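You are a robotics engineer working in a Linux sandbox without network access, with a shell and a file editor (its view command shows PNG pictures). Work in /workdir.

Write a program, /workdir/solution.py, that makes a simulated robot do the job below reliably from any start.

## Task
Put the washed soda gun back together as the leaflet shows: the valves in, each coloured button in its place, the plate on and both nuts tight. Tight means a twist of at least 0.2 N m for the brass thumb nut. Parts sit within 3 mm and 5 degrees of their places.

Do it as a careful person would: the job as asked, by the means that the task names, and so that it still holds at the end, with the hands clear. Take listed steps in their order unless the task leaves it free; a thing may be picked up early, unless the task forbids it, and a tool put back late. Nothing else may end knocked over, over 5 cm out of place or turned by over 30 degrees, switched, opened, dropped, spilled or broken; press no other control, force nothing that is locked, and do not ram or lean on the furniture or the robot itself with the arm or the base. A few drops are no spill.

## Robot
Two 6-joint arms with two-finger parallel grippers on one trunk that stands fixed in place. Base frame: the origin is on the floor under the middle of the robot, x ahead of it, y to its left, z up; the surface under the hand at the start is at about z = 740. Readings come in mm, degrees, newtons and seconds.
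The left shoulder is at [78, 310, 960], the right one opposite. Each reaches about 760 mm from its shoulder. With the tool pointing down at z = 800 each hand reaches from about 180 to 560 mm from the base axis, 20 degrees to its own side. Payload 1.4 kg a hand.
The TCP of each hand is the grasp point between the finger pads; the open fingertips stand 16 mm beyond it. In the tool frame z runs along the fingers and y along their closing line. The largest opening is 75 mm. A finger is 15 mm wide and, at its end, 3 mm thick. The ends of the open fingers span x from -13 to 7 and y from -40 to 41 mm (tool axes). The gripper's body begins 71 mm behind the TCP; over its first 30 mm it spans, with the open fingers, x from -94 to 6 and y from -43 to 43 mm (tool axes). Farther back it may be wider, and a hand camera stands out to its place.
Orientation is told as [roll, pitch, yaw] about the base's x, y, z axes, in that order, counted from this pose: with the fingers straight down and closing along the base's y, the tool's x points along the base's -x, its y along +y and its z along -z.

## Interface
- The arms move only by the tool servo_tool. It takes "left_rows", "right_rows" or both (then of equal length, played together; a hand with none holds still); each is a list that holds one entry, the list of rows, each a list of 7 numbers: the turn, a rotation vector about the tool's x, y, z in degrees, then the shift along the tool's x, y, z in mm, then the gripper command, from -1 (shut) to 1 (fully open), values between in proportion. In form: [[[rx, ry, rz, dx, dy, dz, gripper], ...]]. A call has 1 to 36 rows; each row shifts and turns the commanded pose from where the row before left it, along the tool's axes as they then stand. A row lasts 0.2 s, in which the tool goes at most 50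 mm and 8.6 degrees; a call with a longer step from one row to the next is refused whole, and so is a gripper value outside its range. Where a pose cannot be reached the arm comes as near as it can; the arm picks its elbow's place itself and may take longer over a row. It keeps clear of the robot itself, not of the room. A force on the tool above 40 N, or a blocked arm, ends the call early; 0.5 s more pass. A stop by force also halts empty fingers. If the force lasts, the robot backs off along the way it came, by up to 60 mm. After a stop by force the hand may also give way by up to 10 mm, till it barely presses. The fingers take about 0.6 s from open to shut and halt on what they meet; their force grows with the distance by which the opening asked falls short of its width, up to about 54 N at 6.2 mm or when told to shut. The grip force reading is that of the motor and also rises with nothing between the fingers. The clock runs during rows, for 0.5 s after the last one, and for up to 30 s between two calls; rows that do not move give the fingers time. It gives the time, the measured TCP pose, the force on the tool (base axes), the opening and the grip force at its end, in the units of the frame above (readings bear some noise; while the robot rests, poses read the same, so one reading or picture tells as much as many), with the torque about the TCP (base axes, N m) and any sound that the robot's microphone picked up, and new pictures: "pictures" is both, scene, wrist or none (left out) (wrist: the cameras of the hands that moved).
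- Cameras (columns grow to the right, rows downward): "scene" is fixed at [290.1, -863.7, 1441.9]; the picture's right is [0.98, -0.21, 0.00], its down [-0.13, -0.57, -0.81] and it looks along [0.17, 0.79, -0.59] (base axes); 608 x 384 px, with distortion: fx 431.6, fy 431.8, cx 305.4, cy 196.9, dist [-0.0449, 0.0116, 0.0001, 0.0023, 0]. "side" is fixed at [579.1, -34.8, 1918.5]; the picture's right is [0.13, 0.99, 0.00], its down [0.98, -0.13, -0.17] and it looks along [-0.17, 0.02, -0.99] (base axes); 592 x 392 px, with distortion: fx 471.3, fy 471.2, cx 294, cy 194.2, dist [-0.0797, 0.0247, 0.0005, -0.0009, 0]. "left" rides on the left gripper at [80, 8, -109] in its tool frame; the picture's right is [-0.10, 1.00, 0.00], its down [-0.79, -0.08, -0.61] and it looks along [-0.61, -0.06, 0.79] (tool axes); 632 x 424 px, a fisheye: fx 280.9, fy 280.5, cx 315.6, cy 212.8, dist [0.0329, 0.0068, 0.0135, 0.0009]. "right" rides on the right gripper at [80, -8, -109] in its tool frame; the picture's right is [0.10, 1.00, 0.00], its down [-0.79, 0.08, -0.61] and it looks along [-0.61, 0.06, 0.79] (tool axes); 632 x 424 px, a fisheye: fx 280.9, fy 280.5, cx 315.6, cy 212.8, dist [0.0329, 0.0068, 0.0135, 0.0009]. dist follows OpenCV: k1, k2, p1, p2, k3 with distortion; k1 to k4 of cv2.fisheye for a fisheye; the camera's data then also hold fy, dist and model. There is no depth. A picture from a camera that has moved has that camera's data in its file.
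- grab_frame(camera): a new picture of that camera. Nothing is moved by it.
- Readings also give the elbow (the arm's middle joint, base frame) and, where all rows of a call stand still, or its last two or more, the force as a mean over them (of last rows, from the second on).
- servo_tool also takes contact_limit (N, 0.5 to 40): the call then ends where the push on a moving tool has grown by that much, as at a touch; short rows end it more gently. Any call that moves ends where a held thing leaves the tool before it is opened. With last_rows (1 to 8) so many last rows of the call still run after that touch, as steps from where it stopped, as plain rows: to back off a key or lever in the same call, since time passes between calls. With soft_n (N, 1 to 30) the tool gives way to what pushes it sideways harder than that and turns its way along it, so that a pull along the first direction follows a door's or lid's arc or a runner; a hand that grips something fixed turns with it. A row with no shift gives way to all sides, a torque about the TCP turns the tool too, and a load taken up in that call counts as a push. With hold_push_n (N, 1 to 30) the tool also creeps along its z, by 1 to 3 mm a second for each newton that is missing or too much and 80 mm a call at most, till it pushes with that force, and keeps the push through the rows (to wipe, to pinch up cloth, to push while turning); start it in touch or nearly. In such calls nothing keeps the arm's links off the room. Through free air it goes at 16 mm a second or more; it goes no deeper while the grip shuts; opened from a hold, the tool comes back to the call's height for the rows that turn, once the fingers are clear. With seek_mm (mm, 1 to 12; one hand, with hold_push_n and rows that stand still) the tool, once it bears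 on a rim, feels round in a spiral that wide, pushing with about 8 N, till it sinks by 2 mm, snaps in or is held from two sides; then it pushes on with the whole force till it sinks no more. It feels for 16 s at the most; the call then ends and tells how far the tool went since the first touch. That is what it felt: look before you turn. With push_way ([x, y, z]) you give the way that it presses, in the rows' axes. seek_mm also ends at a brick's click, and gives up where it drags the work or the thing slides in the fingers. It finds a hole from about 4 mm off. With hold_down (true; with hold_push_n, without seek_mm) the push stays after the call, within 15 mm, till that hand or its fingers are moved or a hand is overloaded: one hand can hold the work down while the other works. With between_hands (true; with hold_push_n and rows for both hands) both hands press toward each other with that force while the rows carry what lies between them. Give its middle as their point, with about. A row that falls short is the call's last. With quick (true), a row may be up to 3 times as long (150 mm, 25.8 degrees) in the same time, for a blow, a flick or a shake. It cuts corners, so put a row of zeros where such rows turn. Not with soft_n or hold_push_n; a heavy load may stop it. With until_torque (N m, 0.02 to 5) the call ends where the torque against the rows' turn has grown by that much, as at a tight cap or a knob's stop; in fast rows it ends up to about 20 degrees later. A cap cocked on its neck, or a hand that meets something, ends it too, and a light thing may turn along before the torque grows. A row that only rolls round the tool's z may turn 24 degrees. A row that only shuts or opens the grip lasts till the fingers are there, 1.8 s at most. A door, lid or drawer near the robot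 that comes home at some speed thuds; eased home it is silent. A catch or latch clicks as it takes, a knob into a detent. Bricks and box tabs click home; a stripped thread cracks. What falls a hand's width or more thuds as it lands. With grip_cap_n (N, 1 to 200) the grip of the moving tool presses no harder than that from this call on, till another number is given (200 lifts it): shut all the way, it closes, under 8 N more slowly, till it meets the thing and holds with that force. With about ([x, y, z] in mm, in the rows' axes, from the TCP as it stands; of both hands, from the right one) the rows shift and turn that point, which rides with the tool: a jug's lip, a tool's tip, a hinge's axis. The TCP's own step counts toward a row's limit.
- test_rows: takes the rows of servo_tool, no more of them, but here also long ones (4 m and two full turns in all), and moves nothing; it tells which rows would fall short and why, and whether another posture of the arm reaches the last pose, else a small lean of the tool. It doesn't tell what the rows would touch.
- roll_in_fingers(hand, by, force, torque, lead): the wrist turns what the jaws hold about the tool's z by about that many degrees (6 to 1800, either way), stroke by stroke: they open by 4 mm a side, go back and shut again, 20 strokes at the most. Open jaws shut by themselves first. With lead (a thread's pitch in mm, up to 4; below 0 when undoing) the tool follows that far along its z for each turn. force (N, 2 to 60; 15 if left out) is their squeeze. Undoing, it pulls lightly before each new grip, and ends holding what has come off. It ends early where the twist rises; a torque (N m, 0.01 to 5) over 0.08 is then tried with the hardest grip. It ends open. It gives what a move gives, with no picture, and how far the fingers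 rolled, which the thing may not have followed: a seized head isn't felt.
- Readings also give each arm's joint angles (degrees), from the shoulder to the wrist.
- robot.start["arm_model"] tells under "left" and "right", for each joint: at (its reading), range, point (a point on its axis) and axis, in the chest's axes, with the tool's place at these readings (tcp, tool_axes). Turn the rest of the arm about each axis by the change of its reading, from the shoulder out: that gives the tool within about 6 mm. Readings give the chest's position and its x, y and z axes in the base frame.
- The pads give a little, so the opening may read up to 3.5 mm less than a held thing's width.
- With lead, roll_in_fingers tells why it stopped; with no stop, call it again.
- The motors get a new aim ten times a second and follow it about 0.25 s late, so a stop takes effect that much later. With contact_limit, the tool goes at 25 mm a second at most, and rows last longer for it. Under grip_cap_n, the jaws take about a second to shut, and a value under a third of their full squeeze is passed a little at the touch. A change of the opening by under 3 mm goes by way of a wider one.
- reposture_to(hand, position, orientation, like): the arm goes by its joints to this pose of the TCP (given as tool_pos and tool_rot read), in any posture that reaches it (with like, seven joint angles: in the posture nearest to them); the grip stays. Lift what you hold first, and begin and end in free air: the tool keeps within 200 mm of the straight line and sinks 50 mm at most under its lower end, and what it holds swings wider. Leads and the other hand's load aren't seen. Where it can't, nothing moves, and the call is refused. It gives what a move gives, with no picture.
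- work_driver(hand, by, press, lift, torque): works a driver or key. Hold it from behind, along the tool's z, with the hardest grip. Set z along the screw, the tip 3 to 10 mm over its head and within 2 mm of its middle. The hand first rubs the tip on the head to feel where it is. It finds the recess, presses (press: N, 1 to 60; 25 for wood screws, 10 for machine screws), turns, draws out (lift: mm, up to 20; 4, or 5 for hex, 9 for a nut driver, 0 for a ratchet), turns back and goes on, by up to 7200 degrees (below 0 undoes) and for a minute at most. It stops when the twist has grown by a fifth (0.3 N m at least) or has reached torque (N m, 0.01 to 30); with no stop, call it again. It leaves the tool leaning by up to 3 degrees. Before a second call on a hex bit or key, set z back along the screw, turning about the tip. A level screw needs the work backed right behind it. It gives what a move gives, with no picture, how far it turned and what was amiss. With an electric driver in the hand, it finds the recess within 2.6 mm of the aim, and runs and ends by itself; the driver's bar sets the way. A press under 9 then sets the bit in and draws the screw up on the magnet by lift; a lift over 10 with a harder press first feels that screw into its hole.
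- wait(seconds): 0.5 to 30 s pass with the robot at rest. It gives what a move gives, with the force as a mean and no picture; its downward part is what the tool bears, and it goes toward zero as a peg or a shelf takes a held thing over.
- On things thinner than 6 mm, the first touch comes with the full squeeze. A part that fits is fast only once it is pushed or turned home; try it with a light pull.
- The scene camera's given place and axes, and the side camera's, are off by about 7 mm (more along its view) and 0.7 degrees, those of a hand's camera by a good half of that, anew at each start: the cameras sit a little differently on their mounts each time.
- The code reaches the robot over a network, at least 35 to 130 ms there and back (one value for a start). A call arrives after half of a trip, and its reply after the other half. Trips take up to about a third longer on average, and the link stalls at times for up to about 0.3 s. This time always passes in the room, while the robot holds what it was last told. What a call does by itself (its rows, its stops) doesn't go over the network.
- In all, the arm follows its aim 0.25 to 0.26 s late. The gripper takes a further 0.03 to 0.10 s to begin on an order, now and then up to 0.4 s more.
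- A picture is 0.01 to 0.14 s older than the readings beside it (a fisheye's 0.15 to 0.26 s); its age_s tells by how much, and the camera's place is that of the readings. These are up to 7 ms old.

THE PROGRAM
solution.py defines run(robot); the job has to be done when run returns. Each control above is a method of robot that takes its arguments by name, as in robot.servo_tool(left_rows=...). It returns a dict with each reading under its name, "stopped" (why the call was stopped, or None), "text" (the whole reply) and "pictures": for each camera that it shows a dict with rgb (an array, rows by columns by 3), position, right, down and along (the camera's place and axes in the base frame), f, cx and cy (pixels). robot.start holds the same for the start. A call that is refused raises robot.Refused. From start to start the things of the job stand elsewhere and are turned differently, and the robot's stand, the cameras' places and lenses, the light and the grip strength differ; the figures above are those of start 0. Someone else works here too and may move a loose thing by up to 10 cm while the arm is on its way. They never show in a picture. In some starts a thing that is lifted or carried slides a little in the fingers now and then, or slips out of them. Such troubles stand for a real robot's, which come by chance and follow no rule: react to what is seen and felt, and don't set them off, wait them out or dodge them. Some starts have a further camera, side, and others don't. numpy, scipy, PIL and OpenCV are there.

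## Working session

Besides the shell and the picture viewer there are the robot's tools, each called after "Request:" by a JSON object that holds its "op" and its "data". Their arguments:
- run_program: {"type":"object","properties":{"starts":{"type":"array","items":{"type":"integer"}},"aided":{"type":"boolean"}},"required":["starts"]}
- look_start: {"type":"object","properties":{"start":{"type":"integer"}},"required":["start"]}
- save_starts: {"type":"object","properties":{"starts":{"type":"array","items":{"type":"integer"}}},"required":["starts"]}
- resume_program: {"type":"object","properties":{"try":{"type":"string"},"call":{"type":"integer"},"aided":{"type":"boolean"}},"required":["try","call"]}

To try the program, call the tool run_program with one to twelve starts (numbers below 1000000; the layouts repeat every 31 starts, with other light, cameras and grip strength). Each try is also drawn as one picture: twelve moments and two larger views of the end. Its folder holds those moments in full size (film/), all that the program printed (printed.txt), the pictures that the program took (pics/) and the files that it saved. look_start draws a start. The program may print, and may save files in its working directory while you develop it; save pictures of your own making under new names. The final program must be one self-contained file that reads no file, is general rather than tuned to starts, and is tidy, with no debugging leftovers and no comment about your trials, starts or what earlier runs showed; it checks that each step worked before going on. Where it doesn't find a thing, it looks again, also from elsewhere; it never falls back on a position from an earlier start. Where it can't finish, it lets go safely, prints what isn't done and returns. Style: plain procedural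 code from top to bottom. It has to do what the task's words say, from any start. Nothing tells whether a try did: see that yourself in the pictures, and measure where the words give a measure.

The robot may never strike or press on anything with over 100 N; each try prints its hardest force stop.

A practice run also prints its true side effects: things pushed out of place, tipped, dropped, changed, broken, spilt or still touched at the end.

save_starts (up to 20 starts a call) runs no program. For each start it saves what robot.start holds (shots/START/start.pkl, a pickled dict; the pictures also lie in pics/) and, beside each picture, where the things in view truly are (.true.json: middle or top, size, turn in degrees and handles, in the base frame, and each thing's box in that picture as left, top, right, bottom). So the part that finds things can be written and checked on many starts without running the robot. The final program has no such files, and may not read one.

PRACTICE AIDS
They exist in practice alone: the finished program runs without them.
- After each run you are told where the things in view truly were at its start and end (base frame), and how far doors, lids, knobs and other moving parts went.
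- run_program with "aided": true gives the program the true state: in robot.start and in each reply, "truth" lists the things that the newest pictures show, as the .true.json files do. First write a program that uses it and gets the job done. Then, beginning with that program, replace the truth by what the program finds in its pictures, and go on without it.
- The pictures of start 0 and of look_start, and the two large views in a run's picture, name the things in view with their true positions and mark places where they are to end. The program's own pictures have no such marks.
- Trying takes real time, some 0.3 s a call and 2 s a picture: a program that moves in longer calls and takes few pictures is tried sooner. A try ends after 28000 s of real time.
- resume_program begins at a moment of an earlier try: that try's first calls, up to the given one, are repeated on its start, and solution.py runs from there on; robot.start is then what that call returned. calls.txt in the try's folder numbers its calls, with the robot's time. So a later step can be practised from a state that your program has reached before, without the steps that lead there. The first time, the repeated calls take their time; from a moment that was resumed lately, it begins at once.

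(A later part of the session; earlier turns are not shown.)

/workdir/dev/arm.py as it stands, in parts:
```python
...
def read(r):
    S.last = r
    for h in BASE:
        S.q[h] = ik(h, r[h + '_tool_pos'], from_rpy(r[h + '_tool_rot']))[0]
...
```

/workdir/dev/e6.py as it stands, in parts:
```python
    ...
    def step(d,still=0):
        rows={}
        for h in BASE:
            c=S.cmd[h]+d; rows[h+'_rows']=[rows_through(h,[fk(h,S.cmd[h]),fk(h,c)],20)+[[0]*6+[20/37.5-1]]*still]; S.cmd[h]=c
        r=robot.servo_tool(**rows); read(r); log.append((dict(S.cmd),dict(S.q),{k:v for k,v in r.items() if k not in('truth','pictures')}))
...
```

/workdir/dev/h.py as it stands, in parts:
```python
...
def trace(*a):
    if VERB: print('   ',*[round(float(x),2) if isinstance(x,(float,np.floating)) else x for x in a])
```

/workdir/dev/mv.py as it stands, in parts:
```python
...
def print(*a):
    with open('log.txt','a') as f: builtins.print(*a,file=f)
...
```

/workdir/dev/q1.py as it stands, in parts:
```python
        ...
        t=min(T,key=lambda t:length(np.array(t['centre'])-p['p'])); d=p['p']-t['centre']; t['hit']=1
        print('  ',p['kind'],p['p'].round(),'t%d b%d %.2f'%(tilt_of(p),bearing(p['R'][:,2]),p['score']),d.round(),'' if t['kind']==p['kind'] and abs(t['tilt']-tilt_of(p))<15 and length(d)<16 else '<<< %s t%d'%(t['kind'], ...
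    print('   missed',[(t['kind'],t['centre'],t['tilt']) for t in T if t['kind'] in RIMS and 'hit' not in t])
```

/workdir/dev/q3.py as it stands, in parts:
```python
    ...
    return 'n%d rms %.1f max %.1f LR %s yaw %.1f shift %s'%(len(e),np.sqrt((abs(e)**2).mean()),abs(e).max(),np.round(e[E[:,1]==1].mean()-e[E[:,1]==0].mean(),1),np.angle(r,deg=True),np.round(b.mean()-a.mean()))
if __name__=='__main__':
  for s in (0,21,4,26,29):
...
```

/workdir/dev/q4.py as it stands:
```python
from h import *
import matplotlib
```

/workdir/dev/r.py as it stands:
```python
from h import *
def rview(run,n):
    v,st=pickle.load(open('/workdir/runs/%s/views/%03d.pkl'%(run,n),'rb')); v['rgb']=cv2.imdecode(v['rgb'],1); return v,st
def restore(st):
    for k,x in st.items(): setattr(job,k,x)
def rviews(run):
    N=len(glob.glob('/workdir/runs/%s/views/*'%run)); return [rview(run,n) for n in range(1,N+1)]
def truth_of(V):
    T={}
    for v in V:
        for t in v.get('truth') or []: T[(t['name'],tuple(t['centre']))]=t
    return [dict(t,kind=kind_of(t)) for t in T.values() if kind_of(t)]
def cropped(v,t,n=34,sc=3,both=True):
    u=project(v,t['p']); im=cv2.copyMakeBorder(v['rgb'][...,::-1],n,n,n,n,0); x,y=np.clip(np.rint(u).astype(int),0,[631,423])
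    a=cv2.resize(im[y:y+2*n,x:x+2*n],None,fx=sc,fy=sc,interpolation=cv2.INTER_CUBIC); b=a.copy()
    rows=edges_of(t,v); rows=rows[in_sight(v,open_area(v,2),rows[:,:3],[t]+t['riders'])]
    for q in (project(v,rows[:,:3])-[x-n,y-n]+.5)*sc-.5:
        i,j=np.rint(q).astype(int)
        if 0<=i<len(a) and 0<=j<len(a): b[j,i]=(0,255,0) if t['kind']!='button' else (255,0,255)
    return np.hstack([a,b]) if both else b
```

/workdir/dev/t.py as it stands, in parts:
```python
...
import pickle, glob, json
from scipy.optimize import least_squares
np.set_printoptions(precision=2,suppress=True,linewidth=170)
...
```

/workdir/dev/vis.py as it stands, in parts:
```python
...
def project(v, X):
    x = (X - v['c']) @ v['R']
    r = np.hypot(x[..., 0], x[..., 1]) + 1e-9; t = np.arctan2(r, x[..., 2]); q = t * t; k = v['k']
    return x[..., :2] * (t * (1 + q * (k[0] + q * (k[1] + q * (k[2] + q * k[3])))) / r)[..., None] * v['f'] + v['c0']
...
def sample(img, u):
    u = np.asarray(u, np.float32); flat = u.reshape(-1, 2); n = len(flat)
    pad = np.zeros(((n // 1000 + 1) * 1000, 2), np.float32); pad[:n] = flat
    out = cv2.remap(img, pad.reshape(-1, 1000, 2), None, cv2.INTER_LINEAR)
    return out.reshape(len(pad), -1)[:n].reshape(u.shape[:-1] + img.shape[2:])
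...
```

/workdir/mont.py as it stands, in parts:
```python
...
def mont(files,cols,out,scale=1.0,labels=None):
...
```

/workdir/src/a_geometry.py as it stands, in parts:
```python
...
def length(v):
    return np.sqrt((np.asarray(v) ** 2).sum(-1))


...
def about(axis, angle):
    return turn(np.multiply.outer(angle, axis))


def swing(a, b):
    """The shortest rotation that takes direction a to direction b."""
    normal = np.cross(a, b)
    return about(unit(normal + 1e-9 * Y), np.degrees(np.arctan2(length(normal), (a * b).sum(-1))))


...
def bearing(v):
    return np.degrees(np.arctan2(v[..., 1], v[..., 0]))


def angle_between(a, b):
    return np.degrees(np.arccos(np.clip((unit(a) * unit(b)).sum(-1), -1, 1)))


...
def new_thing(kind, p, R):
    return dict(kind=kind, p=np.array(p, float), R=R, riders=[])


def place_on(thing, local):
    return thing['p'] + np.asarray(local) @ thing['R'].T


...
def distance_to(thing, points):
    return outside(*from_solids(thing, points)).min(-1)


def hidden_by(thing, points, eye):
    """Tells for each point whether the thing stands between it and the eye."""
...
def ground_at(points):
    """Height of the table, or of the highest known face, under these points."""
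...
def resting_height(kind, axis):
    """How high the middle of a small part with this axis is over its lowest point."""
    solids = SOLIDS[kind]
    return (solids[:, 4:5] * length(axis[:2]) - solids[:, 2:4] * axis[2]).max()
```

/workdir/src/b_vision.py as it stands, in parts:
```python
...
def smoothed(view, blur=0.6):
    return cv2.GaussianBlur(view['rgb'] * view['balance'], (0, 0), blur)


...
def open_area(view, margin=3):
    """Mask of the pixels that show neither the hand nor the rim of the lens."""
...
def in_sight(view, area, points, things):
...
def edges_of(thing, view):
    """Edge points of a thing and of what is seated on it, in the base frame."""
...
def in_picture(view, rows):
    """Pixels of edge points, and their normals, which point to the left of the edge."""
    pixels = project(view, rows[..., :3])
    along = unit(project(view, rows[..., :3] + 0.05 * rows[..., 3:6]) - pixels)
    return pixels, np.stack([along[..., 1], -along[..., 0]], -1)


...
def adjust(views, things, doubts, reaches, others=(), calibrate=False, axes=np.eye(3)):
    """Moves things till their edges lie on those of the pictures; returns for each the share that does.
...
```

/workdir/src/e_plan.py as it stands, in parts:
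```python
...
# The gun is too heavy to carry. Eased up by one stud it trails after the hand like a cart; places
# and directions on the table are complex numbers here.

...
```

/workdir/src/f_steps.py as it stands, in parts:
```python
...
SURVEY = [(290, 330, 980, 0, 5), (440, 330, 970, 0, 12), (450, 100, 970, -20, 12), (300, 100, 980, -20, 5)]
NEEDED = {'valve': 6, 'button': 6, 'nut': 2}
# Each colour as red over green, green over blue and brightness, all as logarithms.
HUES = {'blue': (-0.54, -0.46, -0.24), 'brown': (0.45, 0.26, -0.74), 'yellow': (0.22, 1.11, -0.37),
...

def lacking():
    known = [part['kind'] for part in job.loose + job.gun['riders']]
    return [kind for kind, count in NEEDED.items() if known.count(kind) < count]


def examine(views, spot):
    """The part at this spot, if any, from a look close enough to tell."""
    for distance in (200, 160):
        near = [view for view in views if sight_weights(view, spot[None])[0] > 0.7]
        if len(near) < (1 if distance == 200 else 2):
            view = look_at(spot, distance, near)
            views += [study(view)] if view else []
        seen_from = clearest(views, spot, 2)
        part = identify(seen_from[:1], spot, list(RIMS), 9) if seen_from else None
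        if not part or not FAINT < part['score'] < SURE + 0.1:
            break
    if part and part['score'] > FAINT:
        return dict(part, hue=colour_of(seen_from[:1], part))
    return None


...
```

View /workdir/v/a.png

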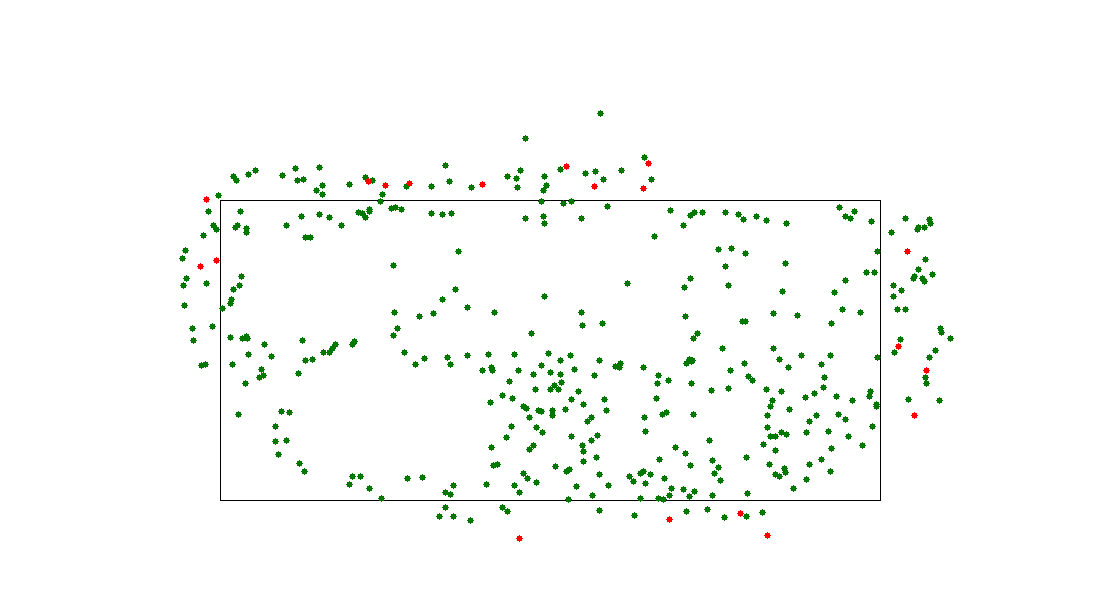

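```bash
cd /workdir; rm dev/q4.py; cp -r src /tmp/src_before_finder; cat > src/c_parts.py <<'E'


# ---------------------------------------------------------------- finding the small parts

NEEDED = {'valve': 6, 'button': 6, 'nut': 2}
LYING_TILT = {'valve': 84, 'button': 96, 'nut': 90}
SURE, FAINT = 0.5, 0.27


def find_leaflet(views):
    """Fits the leaflet, which stands behind the board's right half and leans back."""
    guesses = [new_thing('leaflet', place_on(job.board, [x, 270, 120]), job.board['R'] @ about(X, 61)) for x in (265, 310, 355, 400)]
    shares = [adjust(views, [one], [40, 40, 2, 2, 2, 8], (28, 20, 12, 7, 4, 2.5), [job.gun])[0] for one in guesses]
    return guesses[int(np.argmax(shares))]


def study(view):
    """Adds to a view the maps by which small parts are told: edge directions, cornerness and colour."""
    rgb = smoothed(view)
    image = np.sqrt(rgb + 10) * 16
    slope = cv2.Scharr(image, -1, 1, 0) / 32 + 1j * cv2.Scharr(image, -1, 0, 1) / 32
    direction, energy = (slope ** 2).sum(2), (np.abs(slope) ** 2).sum(2)
    maps = np.dstack([direction.real, direction.imag, energy]).astype(np.float32)
    wide = cv2.GaussianBlur(maps, (0, 0), 3.5)
    corner = np.log1p(np.maximum(0.47 * wide[..., 2] - length(wide[..., :2]) / 2, 0) / 6)
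    vivid = np.clip((1 - (rgb.min(2) + 12) / (rgb.max(2) + 12) - 0.25) / 0.2, 0, 1)
    area = open_area(view)[..., None]
    direction = np.dstack([maps[..., :2] / (maps[..., 2:] + 30) * area, area])
    return dict(view, area=open_area(view, 7), direction=direction, corner=corner, vivid=vivid)


def blot_out(views, thing):
    """Takes a thing that is known out of studied views, so that it cannot pass for another."""
    for view in views:
        outline = cv2.convexHull(project(view, edges_of(thing, view)[:, :3]).clip(-999, 1999).round().astype(np.int32))
        for name, margin in (('direction', 2), ('area', 5)):
            cv2.fillConvexPoly(view[name], outline, 0)
            cv2.polylines(view[name], [outline], True, 0, 2 * margin + 1)


def part_at(kind, spot, axis, ground):
    return new_thing(kind, [spot[0], spot[1], ground + resting_height(kind, axis)], swing(Z, axis))


def axes_at(tilt, step):
    return about(Z, np.arange(0, 360, step)) @ about(Y, tilt) @ Z


def tilt_of(part):
    return angle_between(part['R'][:, 2], Z)


def inner_points(part):
    """Points inside a part, wide enough apart to tell the colour of most of its picture."""
    return place_on(part, [(0.5 * solid[4] * x, 0.5 * solid[4] * y, z) for solid in SOLIDS[part['kind']]
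                           for z in np.arange(solid[2] + 2.5, solid[3] - 2, 3.5) for x, y in ((1, 0), (0, 1), (-1, 0), (0, -1))])


def likeness(view, part, shifts, others):
    """How well a view shows the part at each of these shifts from its place, and what share of it is in sight.

    Edges of one direction alone count for little, for any straight line has those.
    """
    rows = edges_of(part, view)
    rows = rows[~hidden_by(part, rows[:, :3], view['eye'])]
    weights = rows[:, 6] / rows[:, 6].sum() * in_sight(view, None, rows[:, :3], others)
    pixels, normals = in_picture(view, rows)
    moves = (project(view, part['p'] + shifts) - project(view, part['p']))[..., None, :]
    wanted = np.c_[normals[:, 0] ** 2 - normals[:, 1] ** 2, 2 * normals[:, 0] * normals[:, 1]]
    found = sample(view['direction'], pixels + moves)
    agreement, seen = (found[..., 0] * wanted[:, 0] + found[..., 1] * wanted[:, 1]) * weights, found[..., 2] @ weights
    one_sided = length(agreement @ (wanted - weights @ wanted / (weights.sum() + 1e-6)))
    vivid = sample(view['vivid'], project(view, inner_points(part)) + moves).mean(-1)
    amiss = vivid if part['kind'] == 'valve' else 1 - vivid
    return (agreement.sum(-1) - 0.6 * one_sided - 0.3 * amiss * seen).astype(np.float32), seen


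def best_match(views, guesses, span, step, others=(), plane=(X, Y)):
    """The best of these guesses, shifted in the plane to where it scores highest; several views may differ by a step."""
    steps = np.arange(-span, span + 0.01, step)
    shifts, best = np.stack(np.meshgrid(steps, steps), -1) @ plane, None
    for part in guesses:
        total, count = 0, 0.05
        for view in views:
            score, seen = likeness(view, part, shifts, others)
            if len(views) > 1:
                score = 0.25 * score + 0.75 * cv2.dilate(score, np.ones((3, 3), np.uint8))
            near = min(1, 220 / length(part['p'] - view['eye'])) ** 3
            total, count = total + near * score, count + near * (0.75 * seen + 0.25)
        scores = total / count
        if not best or scores.max() > best['score']:
            best = dict(part, p=part['p'] + shifts.reshape(-1, 3)[scores.argmax()], score=scores.max())
    return best


def polish(views, part, others):
    """Fits a part that rests on something closely, and scores it anew."""
    loose = 0.2 if abs(tilt_of(part) - 90) > 85 else 4
    adjust(views, [part], [2.5, 2.5, 0.6 + loose / 8, loose, loose, 10], (2.5, 2, 1.5), others)
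    return dict(part, score=best_match(views, [part], 0.8 * len(views), 0.8, others)['score'])


def identify(views, spot, toppled):
    """The small part that explains the pictures of this spot best, either on end or, if asked, toppled as well."""
    others = [thing for thing in (job.board, job.gun, job.plate) if distance_to(thing, spot + 3 * Z) < 90]
    grounds = np.unique(ground_at(spot + 16 * np.vstack([axes_at(90, 90), Z])).round())
    found = [best_match(views, [part_at(kind, spot, axis, ground)], 13.5, 1.5, others)
             for kind in NEEDED for axis in (Z, -Z)[:1 + (kind != 'valve')] for ground in grounds]
    if toppled:
        vivid = np.mean([sample(cv2.blur(view['vivid'], (7, 7)), project(view, spot[None] - 3 * Z)) for view in views])
        for kind in ['valve'] * bool(vivid < 0.6) + ['button', 'nut'] * bool(vivid > 0.15):
            rings = [(axes_at(LYING_TILT[kind], 20), ground) for ground in grounds]
            rings += [(axes_at(tilt, 30), grounds[0]) for tilt in (35, 60, 125) if len(grounds) > 1]
            found += [best_match(views, [part_at(kind, spot, axis, ground) for axis in axes], 12, 2, others) for axes, ground in rings]
    found = [polish(views, part, others) for part in sorted(found, key=lambda part: -part['score'])[:4] if part['score'] > FAINT / 2]
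    for part in found:
        sunk = ground_at(part['p'] + 30 * Z) + resting_height(part['kind'], part['R'][:, 2]) - part['p'][2]
        part['score'] -= 0.03 * (tilt_of(part) > 10) + 0.2 * (sunk > 5) + 0.2 * (sunk < -5 and tilt_of(part) < 10)
    return max(found, key=lambda part: part['score'], default=None)


def sight_weights(view, points):
    """How well a studied view shows each of these points: 0 if hidden, 1 from close by."""
    seen = in_sight(view, view['area'], points, [job.gun, job.leaflet])
    return seen * np.minimum(1, 200 / length(points - view['eye'])) ** 2


def clearest(views, point):
    """Up to three views that show a point well, from sides as different as may be."""
    weights = np.array([sight_weights(view, point + [Z, -7 * Z]).mean() for view in views])
    sights, chosen = np.array([point - view['eye'] for view in views]), []
    while len(chosen) < 3 and weights.max() > 0.15:
        chosen.append(weights.argmax())
        weights = weights * (1 - 0.6 * np.exp(-(angle_between(sights, sights[chosen[-1]]) / 25) ** 2))
        weights[chosen] = 0
    return [views[k] for k in chosen]


def table_grid(cell):
    """Points 10 mm over the table and over all that is low on it, as far round the board as a part may get."""
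    xs, ys = np.meshgrid(np.arange(-480, 480, cell), np.arange(-200, 330, cell))
    points = place_on(job.board, np.stack([xs, ys, 0 * xs + 30], -1))
    points[..., 2] = ground_at(points) + 10
    return points


def may_hold_part(points):
    """Rules out the gun, the plate, the leaflet, the rack and what is beyond the table's edge."""
    local = (points - job.board['p']) @ job.board['R']
    rack = (np.abs(local[..., :2] - SOLIDS['board'][1, :2]) < SOLIDS['board'][1, 4:6] - 2).all(-1)
    apart = np.min([distance_to(thing, points) for thing in (job.plate, job.gun, job.leaflet)], axis=0)
    return ~rack & (local[..., 1] > -197) & (apart > 5)


def likely_spots(views, centre, radius):
    """Places round a centre where all views that see them show something small, the clearest first."""
    grid = table_grid(3.0)
    coarse, total, count = grid[::2, ::2], 0, 0.15
    for view in views:
        weight = cv2.resize(sight_weights(view, coarse.reshape(-1, 3)).reshape(coarse.shape[:2]), grid.shape[1::-1])
        total, count = total + weight * sample(view['corner'], project(view, grid)), count + weight
    vote = (total / count * may_hold_part(grid) * (length(grid - centre) < radius)).astype(np.float32)
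    peaks = (vote == cv2.dilate(vote, np.ones((5, 5), np.uint8))) & (vote > 1.3)
    return grid[peaks][np.argsort(-vote[peaks])]


def colour_of(views, part):
    """A button's colour, as logarithms: red over green, green over blue, and brightness against the table."""
    found = []
    for view in views:
        rgb = sample(view['rgb'], project(view, inner_points(part))) * view['balance'] + 8
        rgb = np.log(np.median(rgb[np.argsort(rgb.min(1) / rgb.max(1))[:len(rgb) * 2 // 3]], axis=0))
        found.append([rgb[0] - rgb[1], rgb[1] - rgb[2], rgb.max() - np.log(view['level'])])
    return np.median(found, axis=0)


def lacking():
    known = [part['kind'] for part in job.loose + job.gun['riders']]
    return [kind for kind, count in NEEDED.items() if known.count(kind) < count]


def gather(views, centre, radius, least):
    """Adds to the loose parts those that these views show round a place; returns the spots that stay unexplained."""
    views = [study(view) for view in views]
    for thing in job.loose + job.gun['riders']:
        blot_out(views, thing)
    for toppled, enough in ((False, SURE), (True, least)):
        found, unexplained = [], []
        for spot in likely_spots(views, centre, radius)[:40] if lacking() else []:
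            seen_from = clearest(views, spot)
            if seen_from and all(distance_to(part, spot) > 5 for part in job.loose):
                part = identify(seen_from, spot, toppled)
                if part:
                    trace('spot', toppled, spot.round(), len(seen_from), part['kind'], part['p'].round(), round(tilt_of(part)), part['score'])  #DEV
                    found.append(dict(part, hue=colour_of(seen_from, part), views=seen_from))
                unexplained.append(spot)
        for part in sorted(found, key=lambda part: -part['score']):
            still = part['score'] > enough and best_match(part.pop('views'), [part], 1.6, 0.8, [job.board, job.gun])['score']
            if still > enough - 0.03 and part['kind'] in lacking() and all(length(part['p'] - one['p']) > 12 for one in job.loose):
                job.loose.append(part)
                blot_out(views, part)
    return [spot for spot in unexplained if all(distance_to(part, spot) > 10 for part in job.loose)]
E
python - <<'E'
def sub(f,a,b):
    s=open(f).read(); assert a in s,(f,a); open(f,'w').write(s.replace(a,b))
f='/workdir/src/f_steps.py'
sub(f,"NEEDED = {'valve': 6, 'button': 6, 'nut': 2}\n","")
s=open(f).read(); a=s.index('def lacking'); b=s.index('def examine'); open(f,'w').write(s[:a]+s[b:])
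E
cat > dev/q5.py <<'E'
from r import *
def calibrate(V):
    for k in range(2):
        sh=adjust(V,[job.board,job.plate,job.gun],[[30,30,.1,.05,.05,8],[5,5,.5,.2,.2,5],[5,5,3,2,2,5]],(14,10,7,5,4,3,2,2,1.5)[3*k:],calibrate=True)
def prepared(run,N=30):
    A=[]
    for n in range(1,N):
        try: v,st=rview(run,n)
        except Exception: break
        if n>16 and v['width']>12: break
        A.append((v,st))
    restore(A[15][1]); V=[v for v,_ in A]; T=truth_of(V); V=[v for v in V if v['width']<12]
    for v in V: aim(v)
    calibrate(V); job.loose=[job.plate]
    pl=[t for t in T if t['kind']=='plate'][0]; RR=about(Z,(bearing(job.plate['R'][:,0])-pl['yaw']+90)%180-90)
    for t in T: t['p']=(np.array(t['centre'],float)-np.r_[pl['centre'][:2],761.5])@RR.T+job.plate['p']
    return V,T
def report(T):
    ok=[]
    for p in job.loose[1:]:
        t=min(T,key=lambda t:length(t['p']-p['p'])); d=p['p']-t['p']; good=t['kind']==p['kind'] and abs(t['tilt']-tilt_of(p))<15 and length(d)<12; t['hit']=t.get('hit') or length(d)<15
        if good and t['tilt']<5: ok.append('%s%.2f'%(p['kind'][0],p['score']))
        else: print('  ',p['kind'],p['p'].round(),'t%d b%d %.2f'%(tilt_of(p),bearing(p['R'][:,2]),p['score']),d.round(),'ok' if good else '<<< %s t%d'%(t['kind'],t['tilt']))
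    print('  ',*ok); print('   missed',[(t['kind'],t['p'].round().tolist(),t['tilt']) for t in T if t['kind'] in RIMS and not t.get('hit')],'seen',sum(t['kind'] in RIMS for t in T))
if __name__=='__main__':
  for run in [a for a in sys.argv[1:] if a!='-v']:
    V,T=prepared(run); t0=time.time(); U=gather(V,job.board['p'],1000,FAINT); print(run,len(V),'views',round(time.time()-t0),'s','unexplained',len(U)); report(T)
E
cd dev; (python q5.py 020_start0 020_start21 020_start4 > /tmp/o1 2>&1 & python q5.py 020_start26 020_start29 021_start0 > /tmp/o2 2>&1; wait); cat /tmp/o1 /tmp/o2
```

```text
020_start0 22 views 15 s unexplained 22
   b0.72 b0.71 n0.71 b0.70 v0.64 n0.63 b0.63 b0.61 v0.59 v0.58 b0.57 v0.54 v0.51
   missed [('valve', [573.0, 414.0, 745.0], 83)] seen 14
020_start21 23 views 17 s unexplained 20
   valve [580.  48. 769.] t119 b3 0.38 [79. 75.  5.] <<< valve t0
   b0.77 b0.76 b0.75 b0.69 b0.62 n0.59 n0.57 v0.56 b0.54 v0.52 v0.51 v0.48 v0.37
   missed [('valve', [682.0, 92.0, 745.0], 83)] seen 14
020_start4 21 views 17 s unexplained 22
   button [714. -94. 748.] t179 b0 0.55 [ 1. -0. -0.] ok
   n0.70 b0.67 b0.66 v0.63 v0.63 v0.62 b0.61 b0.61 n0.60 v0.56 v0.52 v0.47 b0.33
   missed [] seen 14
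020_start26 26 views 15 s unexplained 21
   button [653.  27. 749.] t179 b1 0.67 [1. 0. 0.] ok
   nut [629. -49. 752.] t58 b2 0.40 [1. 0. 1.] ok
   valve [636. 208. 746.] t83 b-4 0.34 [-1. -0.  1.] ok
   b0.76 b0.74 b0.73 n0.73 b0.70 b0.65 v0.59 v0.56 v0.56 v0.55 v0.55
   missed [] seen 14
020_start29 21 views 6 s unexplained 0
   n0.78 b0.77 b0.76 b0.75 b0.73 b0.72 b0.69 n0.69 v0.65 v0.61 v0.60 v0.58 v0.57 v0.52
   missed [] seen 14
021_start0 22 views 14 s unexplained 20
   valve [575. 416. 745.] t83 b81 0.30 [ 2.  2. -0.] ok
   b0.71 b0.70 b0.70 n0.67 b0.65 n0.61 v0.60 b0.57 b0.57 v0.56 v0.54 v0.49 v0.47
   missed [] seen 14
```

```bash
cd /workdir/dev; (python q5.py -v 020_start0 020_start21 > /tmp/o1 2>&1 & python q5.py -v 020_start4 020_start26 > /tmp/o2 2>&1; wait); cat /tmp/o1 /tmp/o2 | grep -v 'spot False' | awk '/spot/{ if ($NF>0.2) print; next} {print}'
```

```text
    spot True [569. 412. 750.] 2 valve [570. 410. 753.] 32 0.21
    spot True [ 362. -145.  760.] 2 button [ 375. -151.  759.] 0 0.47
    spot True [554. 109. 760.] 1 valve [563. 106. 756.] 83 0.21
020_start0 22 views 15 s unexplained 22
   b0.72 b0.71 n0.71 b0.70 v0.64 n0.63 b0.63 b0.61 v0.59 v0.58 b0.57 v0.54 v0.51
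   missed [('valve', [573.0, 414.0, 745.0], 83)] seen 14
    spot True [520. 153. 760.] 3 valve [518. 157. 763.] 0 0.48
    spot True [670.  94. 750.] 3 valve [680. 102. 753.] 129 0.26
    spot True [531. 238. 760.] 3 valve [523. 246. 764.] 0 0.37
    spot True [623.  74. 760.] 3 valve [613.  80. 762.] 126 0.21
    spot True [582.  42. 766.] 2 valve [580.  48. 769.] 119 0.38
020_start21 23 views 14 s unexplained 20
   valve [580.  48. 769.] t119 b3 0.38 [79. 75.  5.] <<< valve t0
   b0.77 b0.76 b0.75 b0.69 b0.62 n0.59 n0.57 v0.56 b0.54 v0.52 v0.51 v0.48 v0.37
   missed [('valve', [682.0, 92.0, 745.0], 83)] seen 14
    spot True [637. 170. 760.] 3 valve [637. 173. 763.] 0 0.47
    spot True [628. 179. 778.] 3 valve [637. 173. 763.] 0 0.47
    spot True [631. 131. 760.] 3 valve [621. 134. 763.] 127 0.31
    spot True [ 383. -111.  760.] 3 button [ 376. -108.  759.] 0 0.31
    spot True [ 377. -123.  760.] 3 button [ 376. -108.  758.] 0 0.33
    spot True [496. 161. 760.] 1 valve [506. 152. 764.] 0 0.25
    spot True [645. -58. 760.] 1 valve [640. -46. 763.] 122 0.23
    spot True [514. 242. 760.] 2 valve [517. 241. 764.] 0 0.23
020_start4 21 views 16 s unexplained 22
   button [714. -94. 748.] t179 b0 0.55 [ 1. -0. -0.] ok
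   n0.70 b0.67 b0.66 v0.63 v0.63 v0.62 b0.61 b0.61 n0.60 v0.56 v0.52 v0.47 b0.33
   missed [] seen 14
    spot True [621. -50. 750.] 3 nut [629. -49. 752.] 59 0.4
    spot True [633. -50. 750.] 3 button [634. -46. 750.] 96 0.27
    spot True [636. 208. 750.] 3 valve [636. 208. 746.] 84 0.34
    spot True [516. 106. 766.] 1 valve [508. 116. 762.] 84 0.24
    spot True [498. 112. 766.] 2 valve [511. 114. 769.] 0 0.23
    spot True [520.  25. 767.] 1 valve [524.  32. 763.] 84 0.27
    spot True [516.  79. 767.] 1 valve [517.  89. 768.] 125 0.25
    spot True [647.  43. 750.] 1 valve [650.  36. 746.] 82 0.24
020_start26 26 views 14 s unexplained 21
   button [653.  27. 749.] t179 b1 0.67 [1. 0. 0.] ok
   nut [629. -49. 752.] t58 b2 0.40 [1. 0. 1.] ok
   valve [636. 208. 746.] t83 b-4 0.34 [-1. -0.  1.] ok
   b0.76 b0.74 b0.73 n0.73 b0.70 b0.65 v0.59 v0.56 v0.56 v0.55 v0.55
   missed [] seen 14
```

```bash
cd /workdir/dev; cat > q6.py <<'E'
from q5 import *
ims=[]
for run,p,kind,tilt in (('020_start0',[573,414,745],'valve',84),('020_start21',[682,92,745],'valve',84),('020_start26',[636,208,746],'valve',84),('020_start21',[523,246,763],'valve',0),('020_start4',[376,-108,758],'button',0),('020_start21',[580,48,769],'valve',0)):
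    V,T=prepared(run); V=[study(v) for v in V]; p=np.array(p,float); S=clearest(V,p+5*Z)
    g=best_match(S,[part_at(kind,p,a,740 if p[2]<750 else 750) for a in axes_at(tilt,10 if tilt else 360)],6,1); g=polish(S,g,[])
    print(run,g['p'],bearing(g['R'][:,2]),tilt_of(g),g['score'],[(round(length(v['eye']-p)),round(float(best_match([v],[g],1.5,.5)['score']),2)) for v in S])
    ims+=[cropped(v,g,30,4) for v in S]+[np.zeros((9,9,3),np.uint8)]*(3-len(S))
mont(ims,3,'../v/a.png',.85)
E
rm -f ../v/a.png; python q6.py
```

```text
020_start0 [573.53 415.79 745.26] 81.76883893776785 83.5787642583159 0.21311719243119395 [(177, 0.17), (210, 0.26)]
020_start21 [685.77  97.64 745.54] 179.4131967242142 83.65605319611217 0.2746881612936875 [(260, 0.29), (374, 0.21)]
020_start26 [636.47 208.72 745.26] -9.182765297288007 81.44468380381723 0.3141778421825269 [(205, 0.4), (208, 0.23), (260, 0.32)]
020_start21 [522.66 246.42 763.54] -55.17298997750061 0.01965478343548907 0.3689004521032773 [(348, 0.35), (353, 0.23), (366, 0.42)]
020_start4 [ 376.39 -107.37  758.64] 87.35305447921147 0.029888669790207864 0.5120739687006748 [(144, 0.64), (344, 0.31), (359, 0.26)]
020_start21 [581.12  43.91 763.51] 108.24918477346871 0.003512542863154007 0.11725687582076279 [(271, 0.12)]
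```

View /workdir/v/a.png

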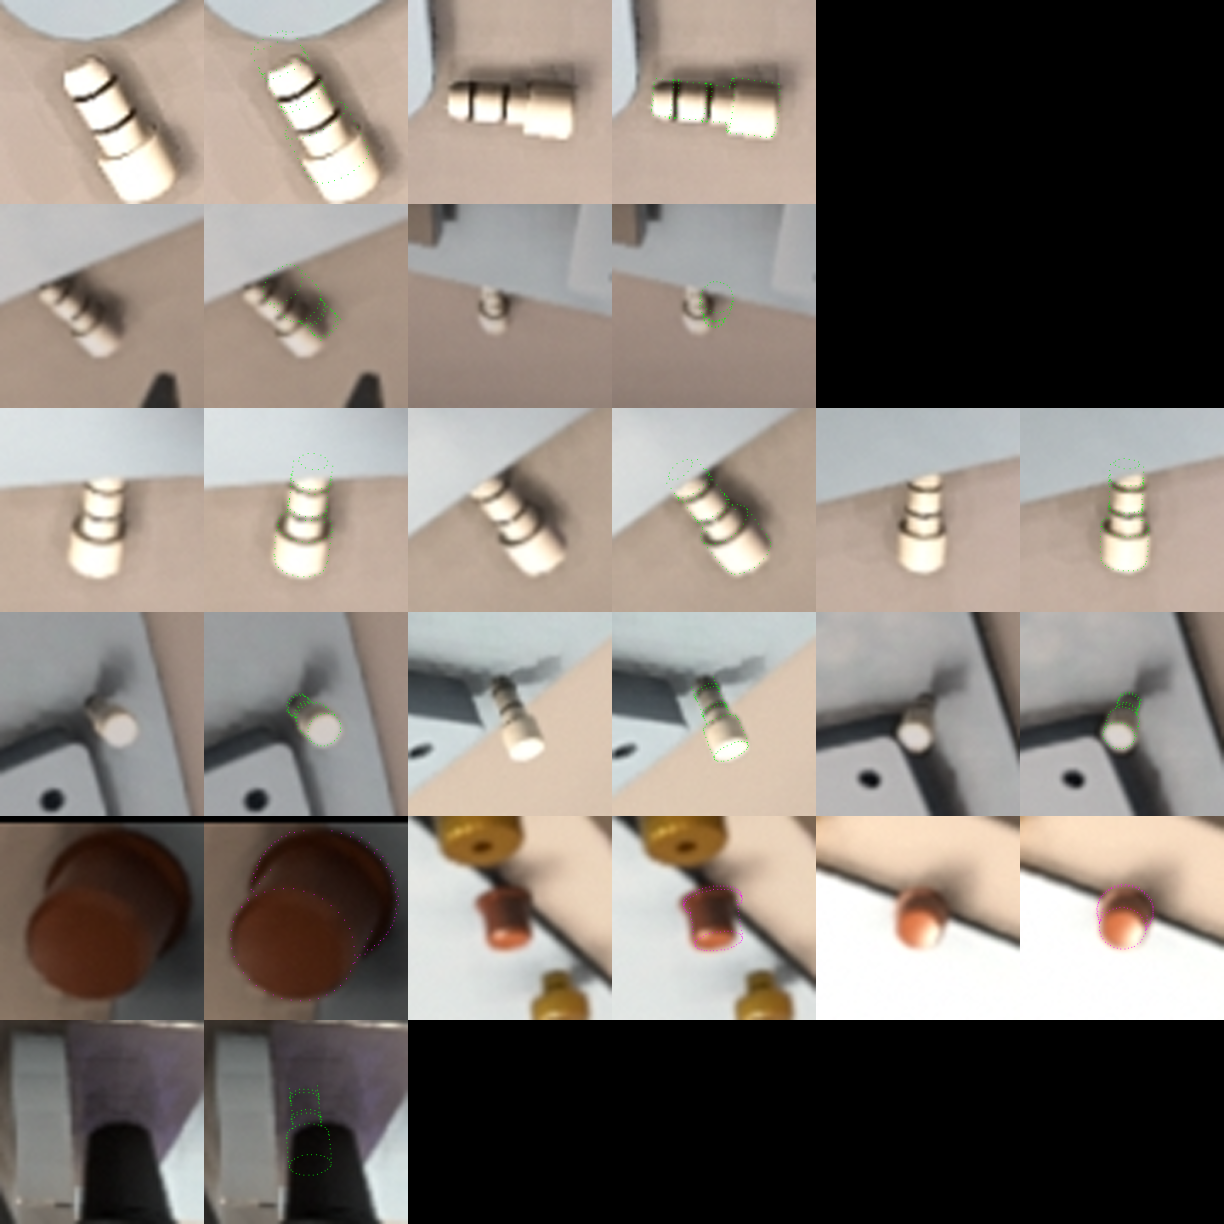

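```bash
cd /workdir; cat > dev/ed.py <<'E'
def sub(f,a,b,n=1):
    f='/workdir/src/'+[x for x in __import__('os').listdir('/workdir/src') if x.startswith(f)][0]
    s=open(f).read(); assert s.count(a)>=1,(f,a); assert n==0 or s.count(a)==n,(f,a,s.count(a)); open(f,'w').write(s.replace(a,b))
def put(f,name,text):
    "replace the top-level function name by text"
    import re
    f='/workdir/src/'+[x for x in __import__('os').listdir('/workdir/src') if x.startswith(f)][0]
    s=open(f).read(); a=s.index('\ndef %s('%name)+1; m=re.search(r'\n\n\n(?=\S)',s[a:]); b=a+m.start() if m else len(s)-1
    open(f,'w').write(s[:a]+text.strip('\n')+s[b:] if text else s[:a]+s[b+3:])
E
cd dev; python - <<'E'
from ed import *
sub('a',"from scipy.optimize","from scipy.ndimage import grey_dilation\nfrom scipy.optimize")
sub('c',"""    area = open_area(view)[..., None]
""","""    grey = view['rgb'].mean(2, np.float32) + 25
    dark = np.clip(2.5 - 2.5 * grey / cv2.morphologyEx(grey, cv2.MORPH_CLOSE, np.ones((5, 5), np.uint8)), 0, 1)
    area = open_area(view)[..., None]
""")
sub('c',"corner=corner, vivid=vivid)","corner=corner, vivid=vivid, dark=dark)")
sub('c',"edge directions, cornerness and colour","edge directions, corners, colour and dark lines")
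put('c','likeness','''
def likeness(view, part, shifts, others):
    """How well a view shows the part at each of these shifts from its place, and what share of it is in sight.

    Edges of one direction alone count for little, for any straight line has those.
    """
    rows = edges_of(part, view)
    rows = rows[~hidden_by(part, rows[:, :3], view['eye'])]
    weights = rows[:, 6] / rows[:, 6].sum() * in_sight(view, None, rows[:, :3], others)
    pixels, normals = in_picture(view, rows)
    moves = (project(view, part['p'] + shifts) - project(view, part['p']))[..., None, :]
    wanted = np.c_[normals[:, 0] ** 2 - normals[:, 1] ** 2, 2 * normals[:, 0] * normals[:, 1]]
    found = sample(view['direction'], pixels + moves)
    agreement, seen = (found[..., 0] * wanted[:, 0] + found[..., 1] * wanted[:, 1]) * weights, found[..., 2] @ weights
    score = agreement.sum(-1) - 0.6 * length(agreement @ (wanted - weights @ wanted / (weights.sum() + 1e-6)))
    vivid = sample(view['vivid'], project(view, inner_points(part)) + moves).mean(-1)
    if part['kind'] != 'valve':
        return score - 0.3 * seen * (1 - vivid), seen
    front = bearing((view['eye'] - part['p']) @ part['R'])
    arcs = place_on(part, 4.25 * about(Z, front + np.arange(-40, 41, 20)) @ X + np.multiply.outer(VALVE_BANDS, Z)[:, None])
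    low, ring, between, upper, high = np.moveaxis(sample(view['dark'], project(view, arcs) + moves[..., None, :]).mean(-1), -1, 0)
    return score + seen * (0.25 * np.maximum(ring + upper - between - np.maximum(low, high), 0) - 0.3 * vivid), seen
''')
sub('c',"SURE, FAINT =","# Heights on a valve that are bright, black, bright, black and bright: it wears two O-rings.\nVALVE_BANDS = [-11.5, -8.7, -5.2, -1.6, 1.5]\nSURE, FAINT =")
put('c','best_match','''
def best_match(views, guesses, span, step, others=(), plane=(X, Y)):
    """The best of these guesses, shifted in the plane to where it scores highest; several views may differ a little."""
    steps = np.arange(-span, span + 0.01, step)
    shifts, best = np.stack(np.meshgrid(steps, steps), -1) @ plane, None
    slack = np.arange(-round(3 / step), round(3 / step) + 1) * step
    for part in guesses:
        total, count = 0, 0.05
        for view in views:
            score, seen = likeness(view, part, shifts, others)
            if len(views) > 1:
                score = grey_dilation(score, structure=-0.008 * np.add.outer(slack ** 2, slack ** 2))
            near = min(1, 200 / length(part['p'] - view['eye'])) ** 3
            total, count = total + near * score, count + near * (0.75 * seen + 0.25)
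        scores = total / count
        if not best or scores.max() > best['score']:
            best = dict(part, p=part['p'] + shifts.reshape(-1, 3)[scores.argmax()], score=scores.max())
    return best
''')
put('c','polish','''
def polish(views, part, others):
    """Fits a part that rests on something closely to the first view, and scores it anew in all."""
    part = best_match(views[:1], [part], 3, 0.75, others)
    loose = 0.2 if abs(tilt_of(part) - 90) > 85 else 4
    adjust(views[:1], [part], [2.5, 2.5, 0.4 + loose / 8, loose / 2, loose / 2, 10], (2.5, 2, 1.5), others)
    return dict(part, score=best_match(views, [part], 1.5 * len(views), 0.75, others)['score'])


def could_rest(part):
    """Tells whether a part in this pose would stand or lie on something, or lean between two things."""
    points = place_on(part, EDGES[part['kind']][:, :3])
    gaps = np.array([points[:, 2].min() - TABLE] + [distance_to(thing, points).min() for thing in (job.board, job.plate, job.gun)])
    steady = np.abs(tilt_of(part) - np.array([0, 180, LYING_TILT[part['kind']], 64 * (part['kind'] == 'nut')])).min() < 12
    return gaps.min() > -4 and (gaps < 3).sum() >= (1 if steady else 2)
''')
put('c','identify','''
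def identify(views, spot, toppled):
    """The small part that explains the pictures of this spot best, either on end or, if asked, toppled as well."""
    others = [thing for thing in (job.board, job.gun, job.plate) if distance_to(thing, spot + 3 * Z) < 90]
    grounds = np.unique(ground_at(spot + 16 * np.vstack([axes_at(90, 90), Z])).round())
    found = [best_match(views, [part_at(kind, spot, axis, ground)], 13.5, 1.5, others)
             for kind in NEEDED for axis in (Z, -Z)[:1 + (kind != 'valve')] for ground in grounds]
    if toppled:
        vivid = np.mean([sample(cv2.blur(view['vivid'], (7, 7)), project(view, spot[None] - 3 * Z)) for view in views])
        for kind in ['valve'] * bool(vivid < 0.6) + ['button', 'nut'] * bool(vivid > 0.15):
            rings = [(axes_at(LYING_TILT[kind], 15), ground) for ground in grounds]
            rings += [(axes_at(tilt, 30), grounds[0]) for tilt in (35, 62, 120) if len(grounds) > 1 or kind == 'nut']
            found += [best_match(views, [part_at(kind, spot, axis, ground) for axis in axes], 12, 1.5, others) for axes, ground in rings]
    found = [polish(views, part, others) for part in sorted(found, key=lambda part: -part['score'])[:4] if part['score'] > FAINT / 2]
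    for part in found:
        part['score'] -= 0.03 * (tilt_of(part) > 10) + 0.2 * (not could_rest(part)) + 0.05 * (distance_to(job.gun, part['p']) < 16)
    return max(found, key=lambda part: part['score'], default=None)
''')
sub('c',"[part], 1.6, 0.8, [job.board, job.gun])","[part], 3, 0.75, [job.board, job.gun])")
E
(python q5.py -v 020_start0 020_start21 020_start29 > /tmp/o1 2>&1 & python q5.py -v 020_start4 020_start26 021_start0 > /tmp/o2 2>&1; wait); cat /tmp/o1 /tmp/o2 | grep -v 'spot False' | awk '/spot/{ if ($NF>0.25) print; next} {print}'
```

```text
    spot True [569. 412. 750.] 2 valve [574. 421. 745.] 84 0.44
    spot True [ 362. -145.  760.] 2 button [ 374. -152.  759.] 0 0.46
020_start0 22 views 18 s unexplained 22
   valve [574. 421. 745.] t84 b86 0.44 [1. 7. 0.] ok
   v0.90 v0.83 v0.76 b0.73 b0.73 v0.72 n0.71 b0.71 v0.70 b0.63 n0.63 b0.63 b0.57
   missed [] seen 14
    spot True [531. 238. 760.] 3 valve [522. 246. 763.] 0 0.45
020_start21 23 views 20 s unexplained 23
   b0.77 b0.75 b0.75 v0.71 v0.70 b0.69 v0.65 b0.64 v0.64 n0.63 n0.55 b0.54 v0.45
   missed [('valve', [682.0, 92.0, 745.0], 83)] seen 14
020_start29 21 views 5 s unexplained 0
   v0.90 v0.88 v0.80 v0.80 v0.80 n0.79 b0.78 b0.75 b0.73 b0.72 v0.71 b0.69 b0.68 n0.67
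   missed [] seen 14
    spot True [637. 170. 760.] 3 valve [637. 173. 763.] 0 0.47
    spot True [628. 179. 778.] 3 valve [637. 173. 763.] 0 0.47
020_start4 21 views 19 s unexplained 22
   button [714. -94. 748.] t179 b0 0.53 [ 2.  0. -0.] ok
   v0.92 v0.88 v0.87 v0.84 v0.75 b0.66 b0.66 n0.65 b0.63 n0.63 b0.61 b0.56 v0.47
   missed [] seen 14
    spot True [621. -50. 750.] 3 nut [630. -49. 751.] 61 0.37
    spot True [633. -50. 750.] 3 nut [630. -49. 751.] 61 0.37
    spot True [636. 208. 750.] 3 valve [636. 209. 746.] 84 0.6
    spot True [ 438. -274.  760.] 1 button [ 451. -274.  759.] 0 0.43
020_start26 26 views 19 s unexplained 22
   button [654.  26. 748.] t179 b0 0.66 [ 2. -1. -0.] ok
   valve [636. 209. 746.] t83 b-11 0.60 [0. 0. 0.] ok
   nut [630. -49. 751.] t61 b2 0.37 [ 2.  1. -0.] ok
   v0.86 v0.80 v0.78 b0.76 b0.74 v0.74 n0.73 b0.73 v0.71 b0.71 b0.66
   missed [] seen 14
    spot True [568. 410. 750.] 3 valve [575. 417. 746.] 84 0.65
    spot True [ 605. -100.  750.] 3 valve [ 613. -104.  753.] 0 0.29
    spot True [574. 428. 750.] 3 valve [575. 417. 745.] 84 0.7
021_start0 22 views 17 s unexplained 20
   valve [575. 417. 745.] t84 b86 0.70 [2. 3. 0.] ok
   v0.83 v0.82 v0.75 v0.74 b0.72 b0.71 b0.69 n0.68 b0.67 b0.66 v0.62 n0.60 b0.59
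   missed [] seen 14
```

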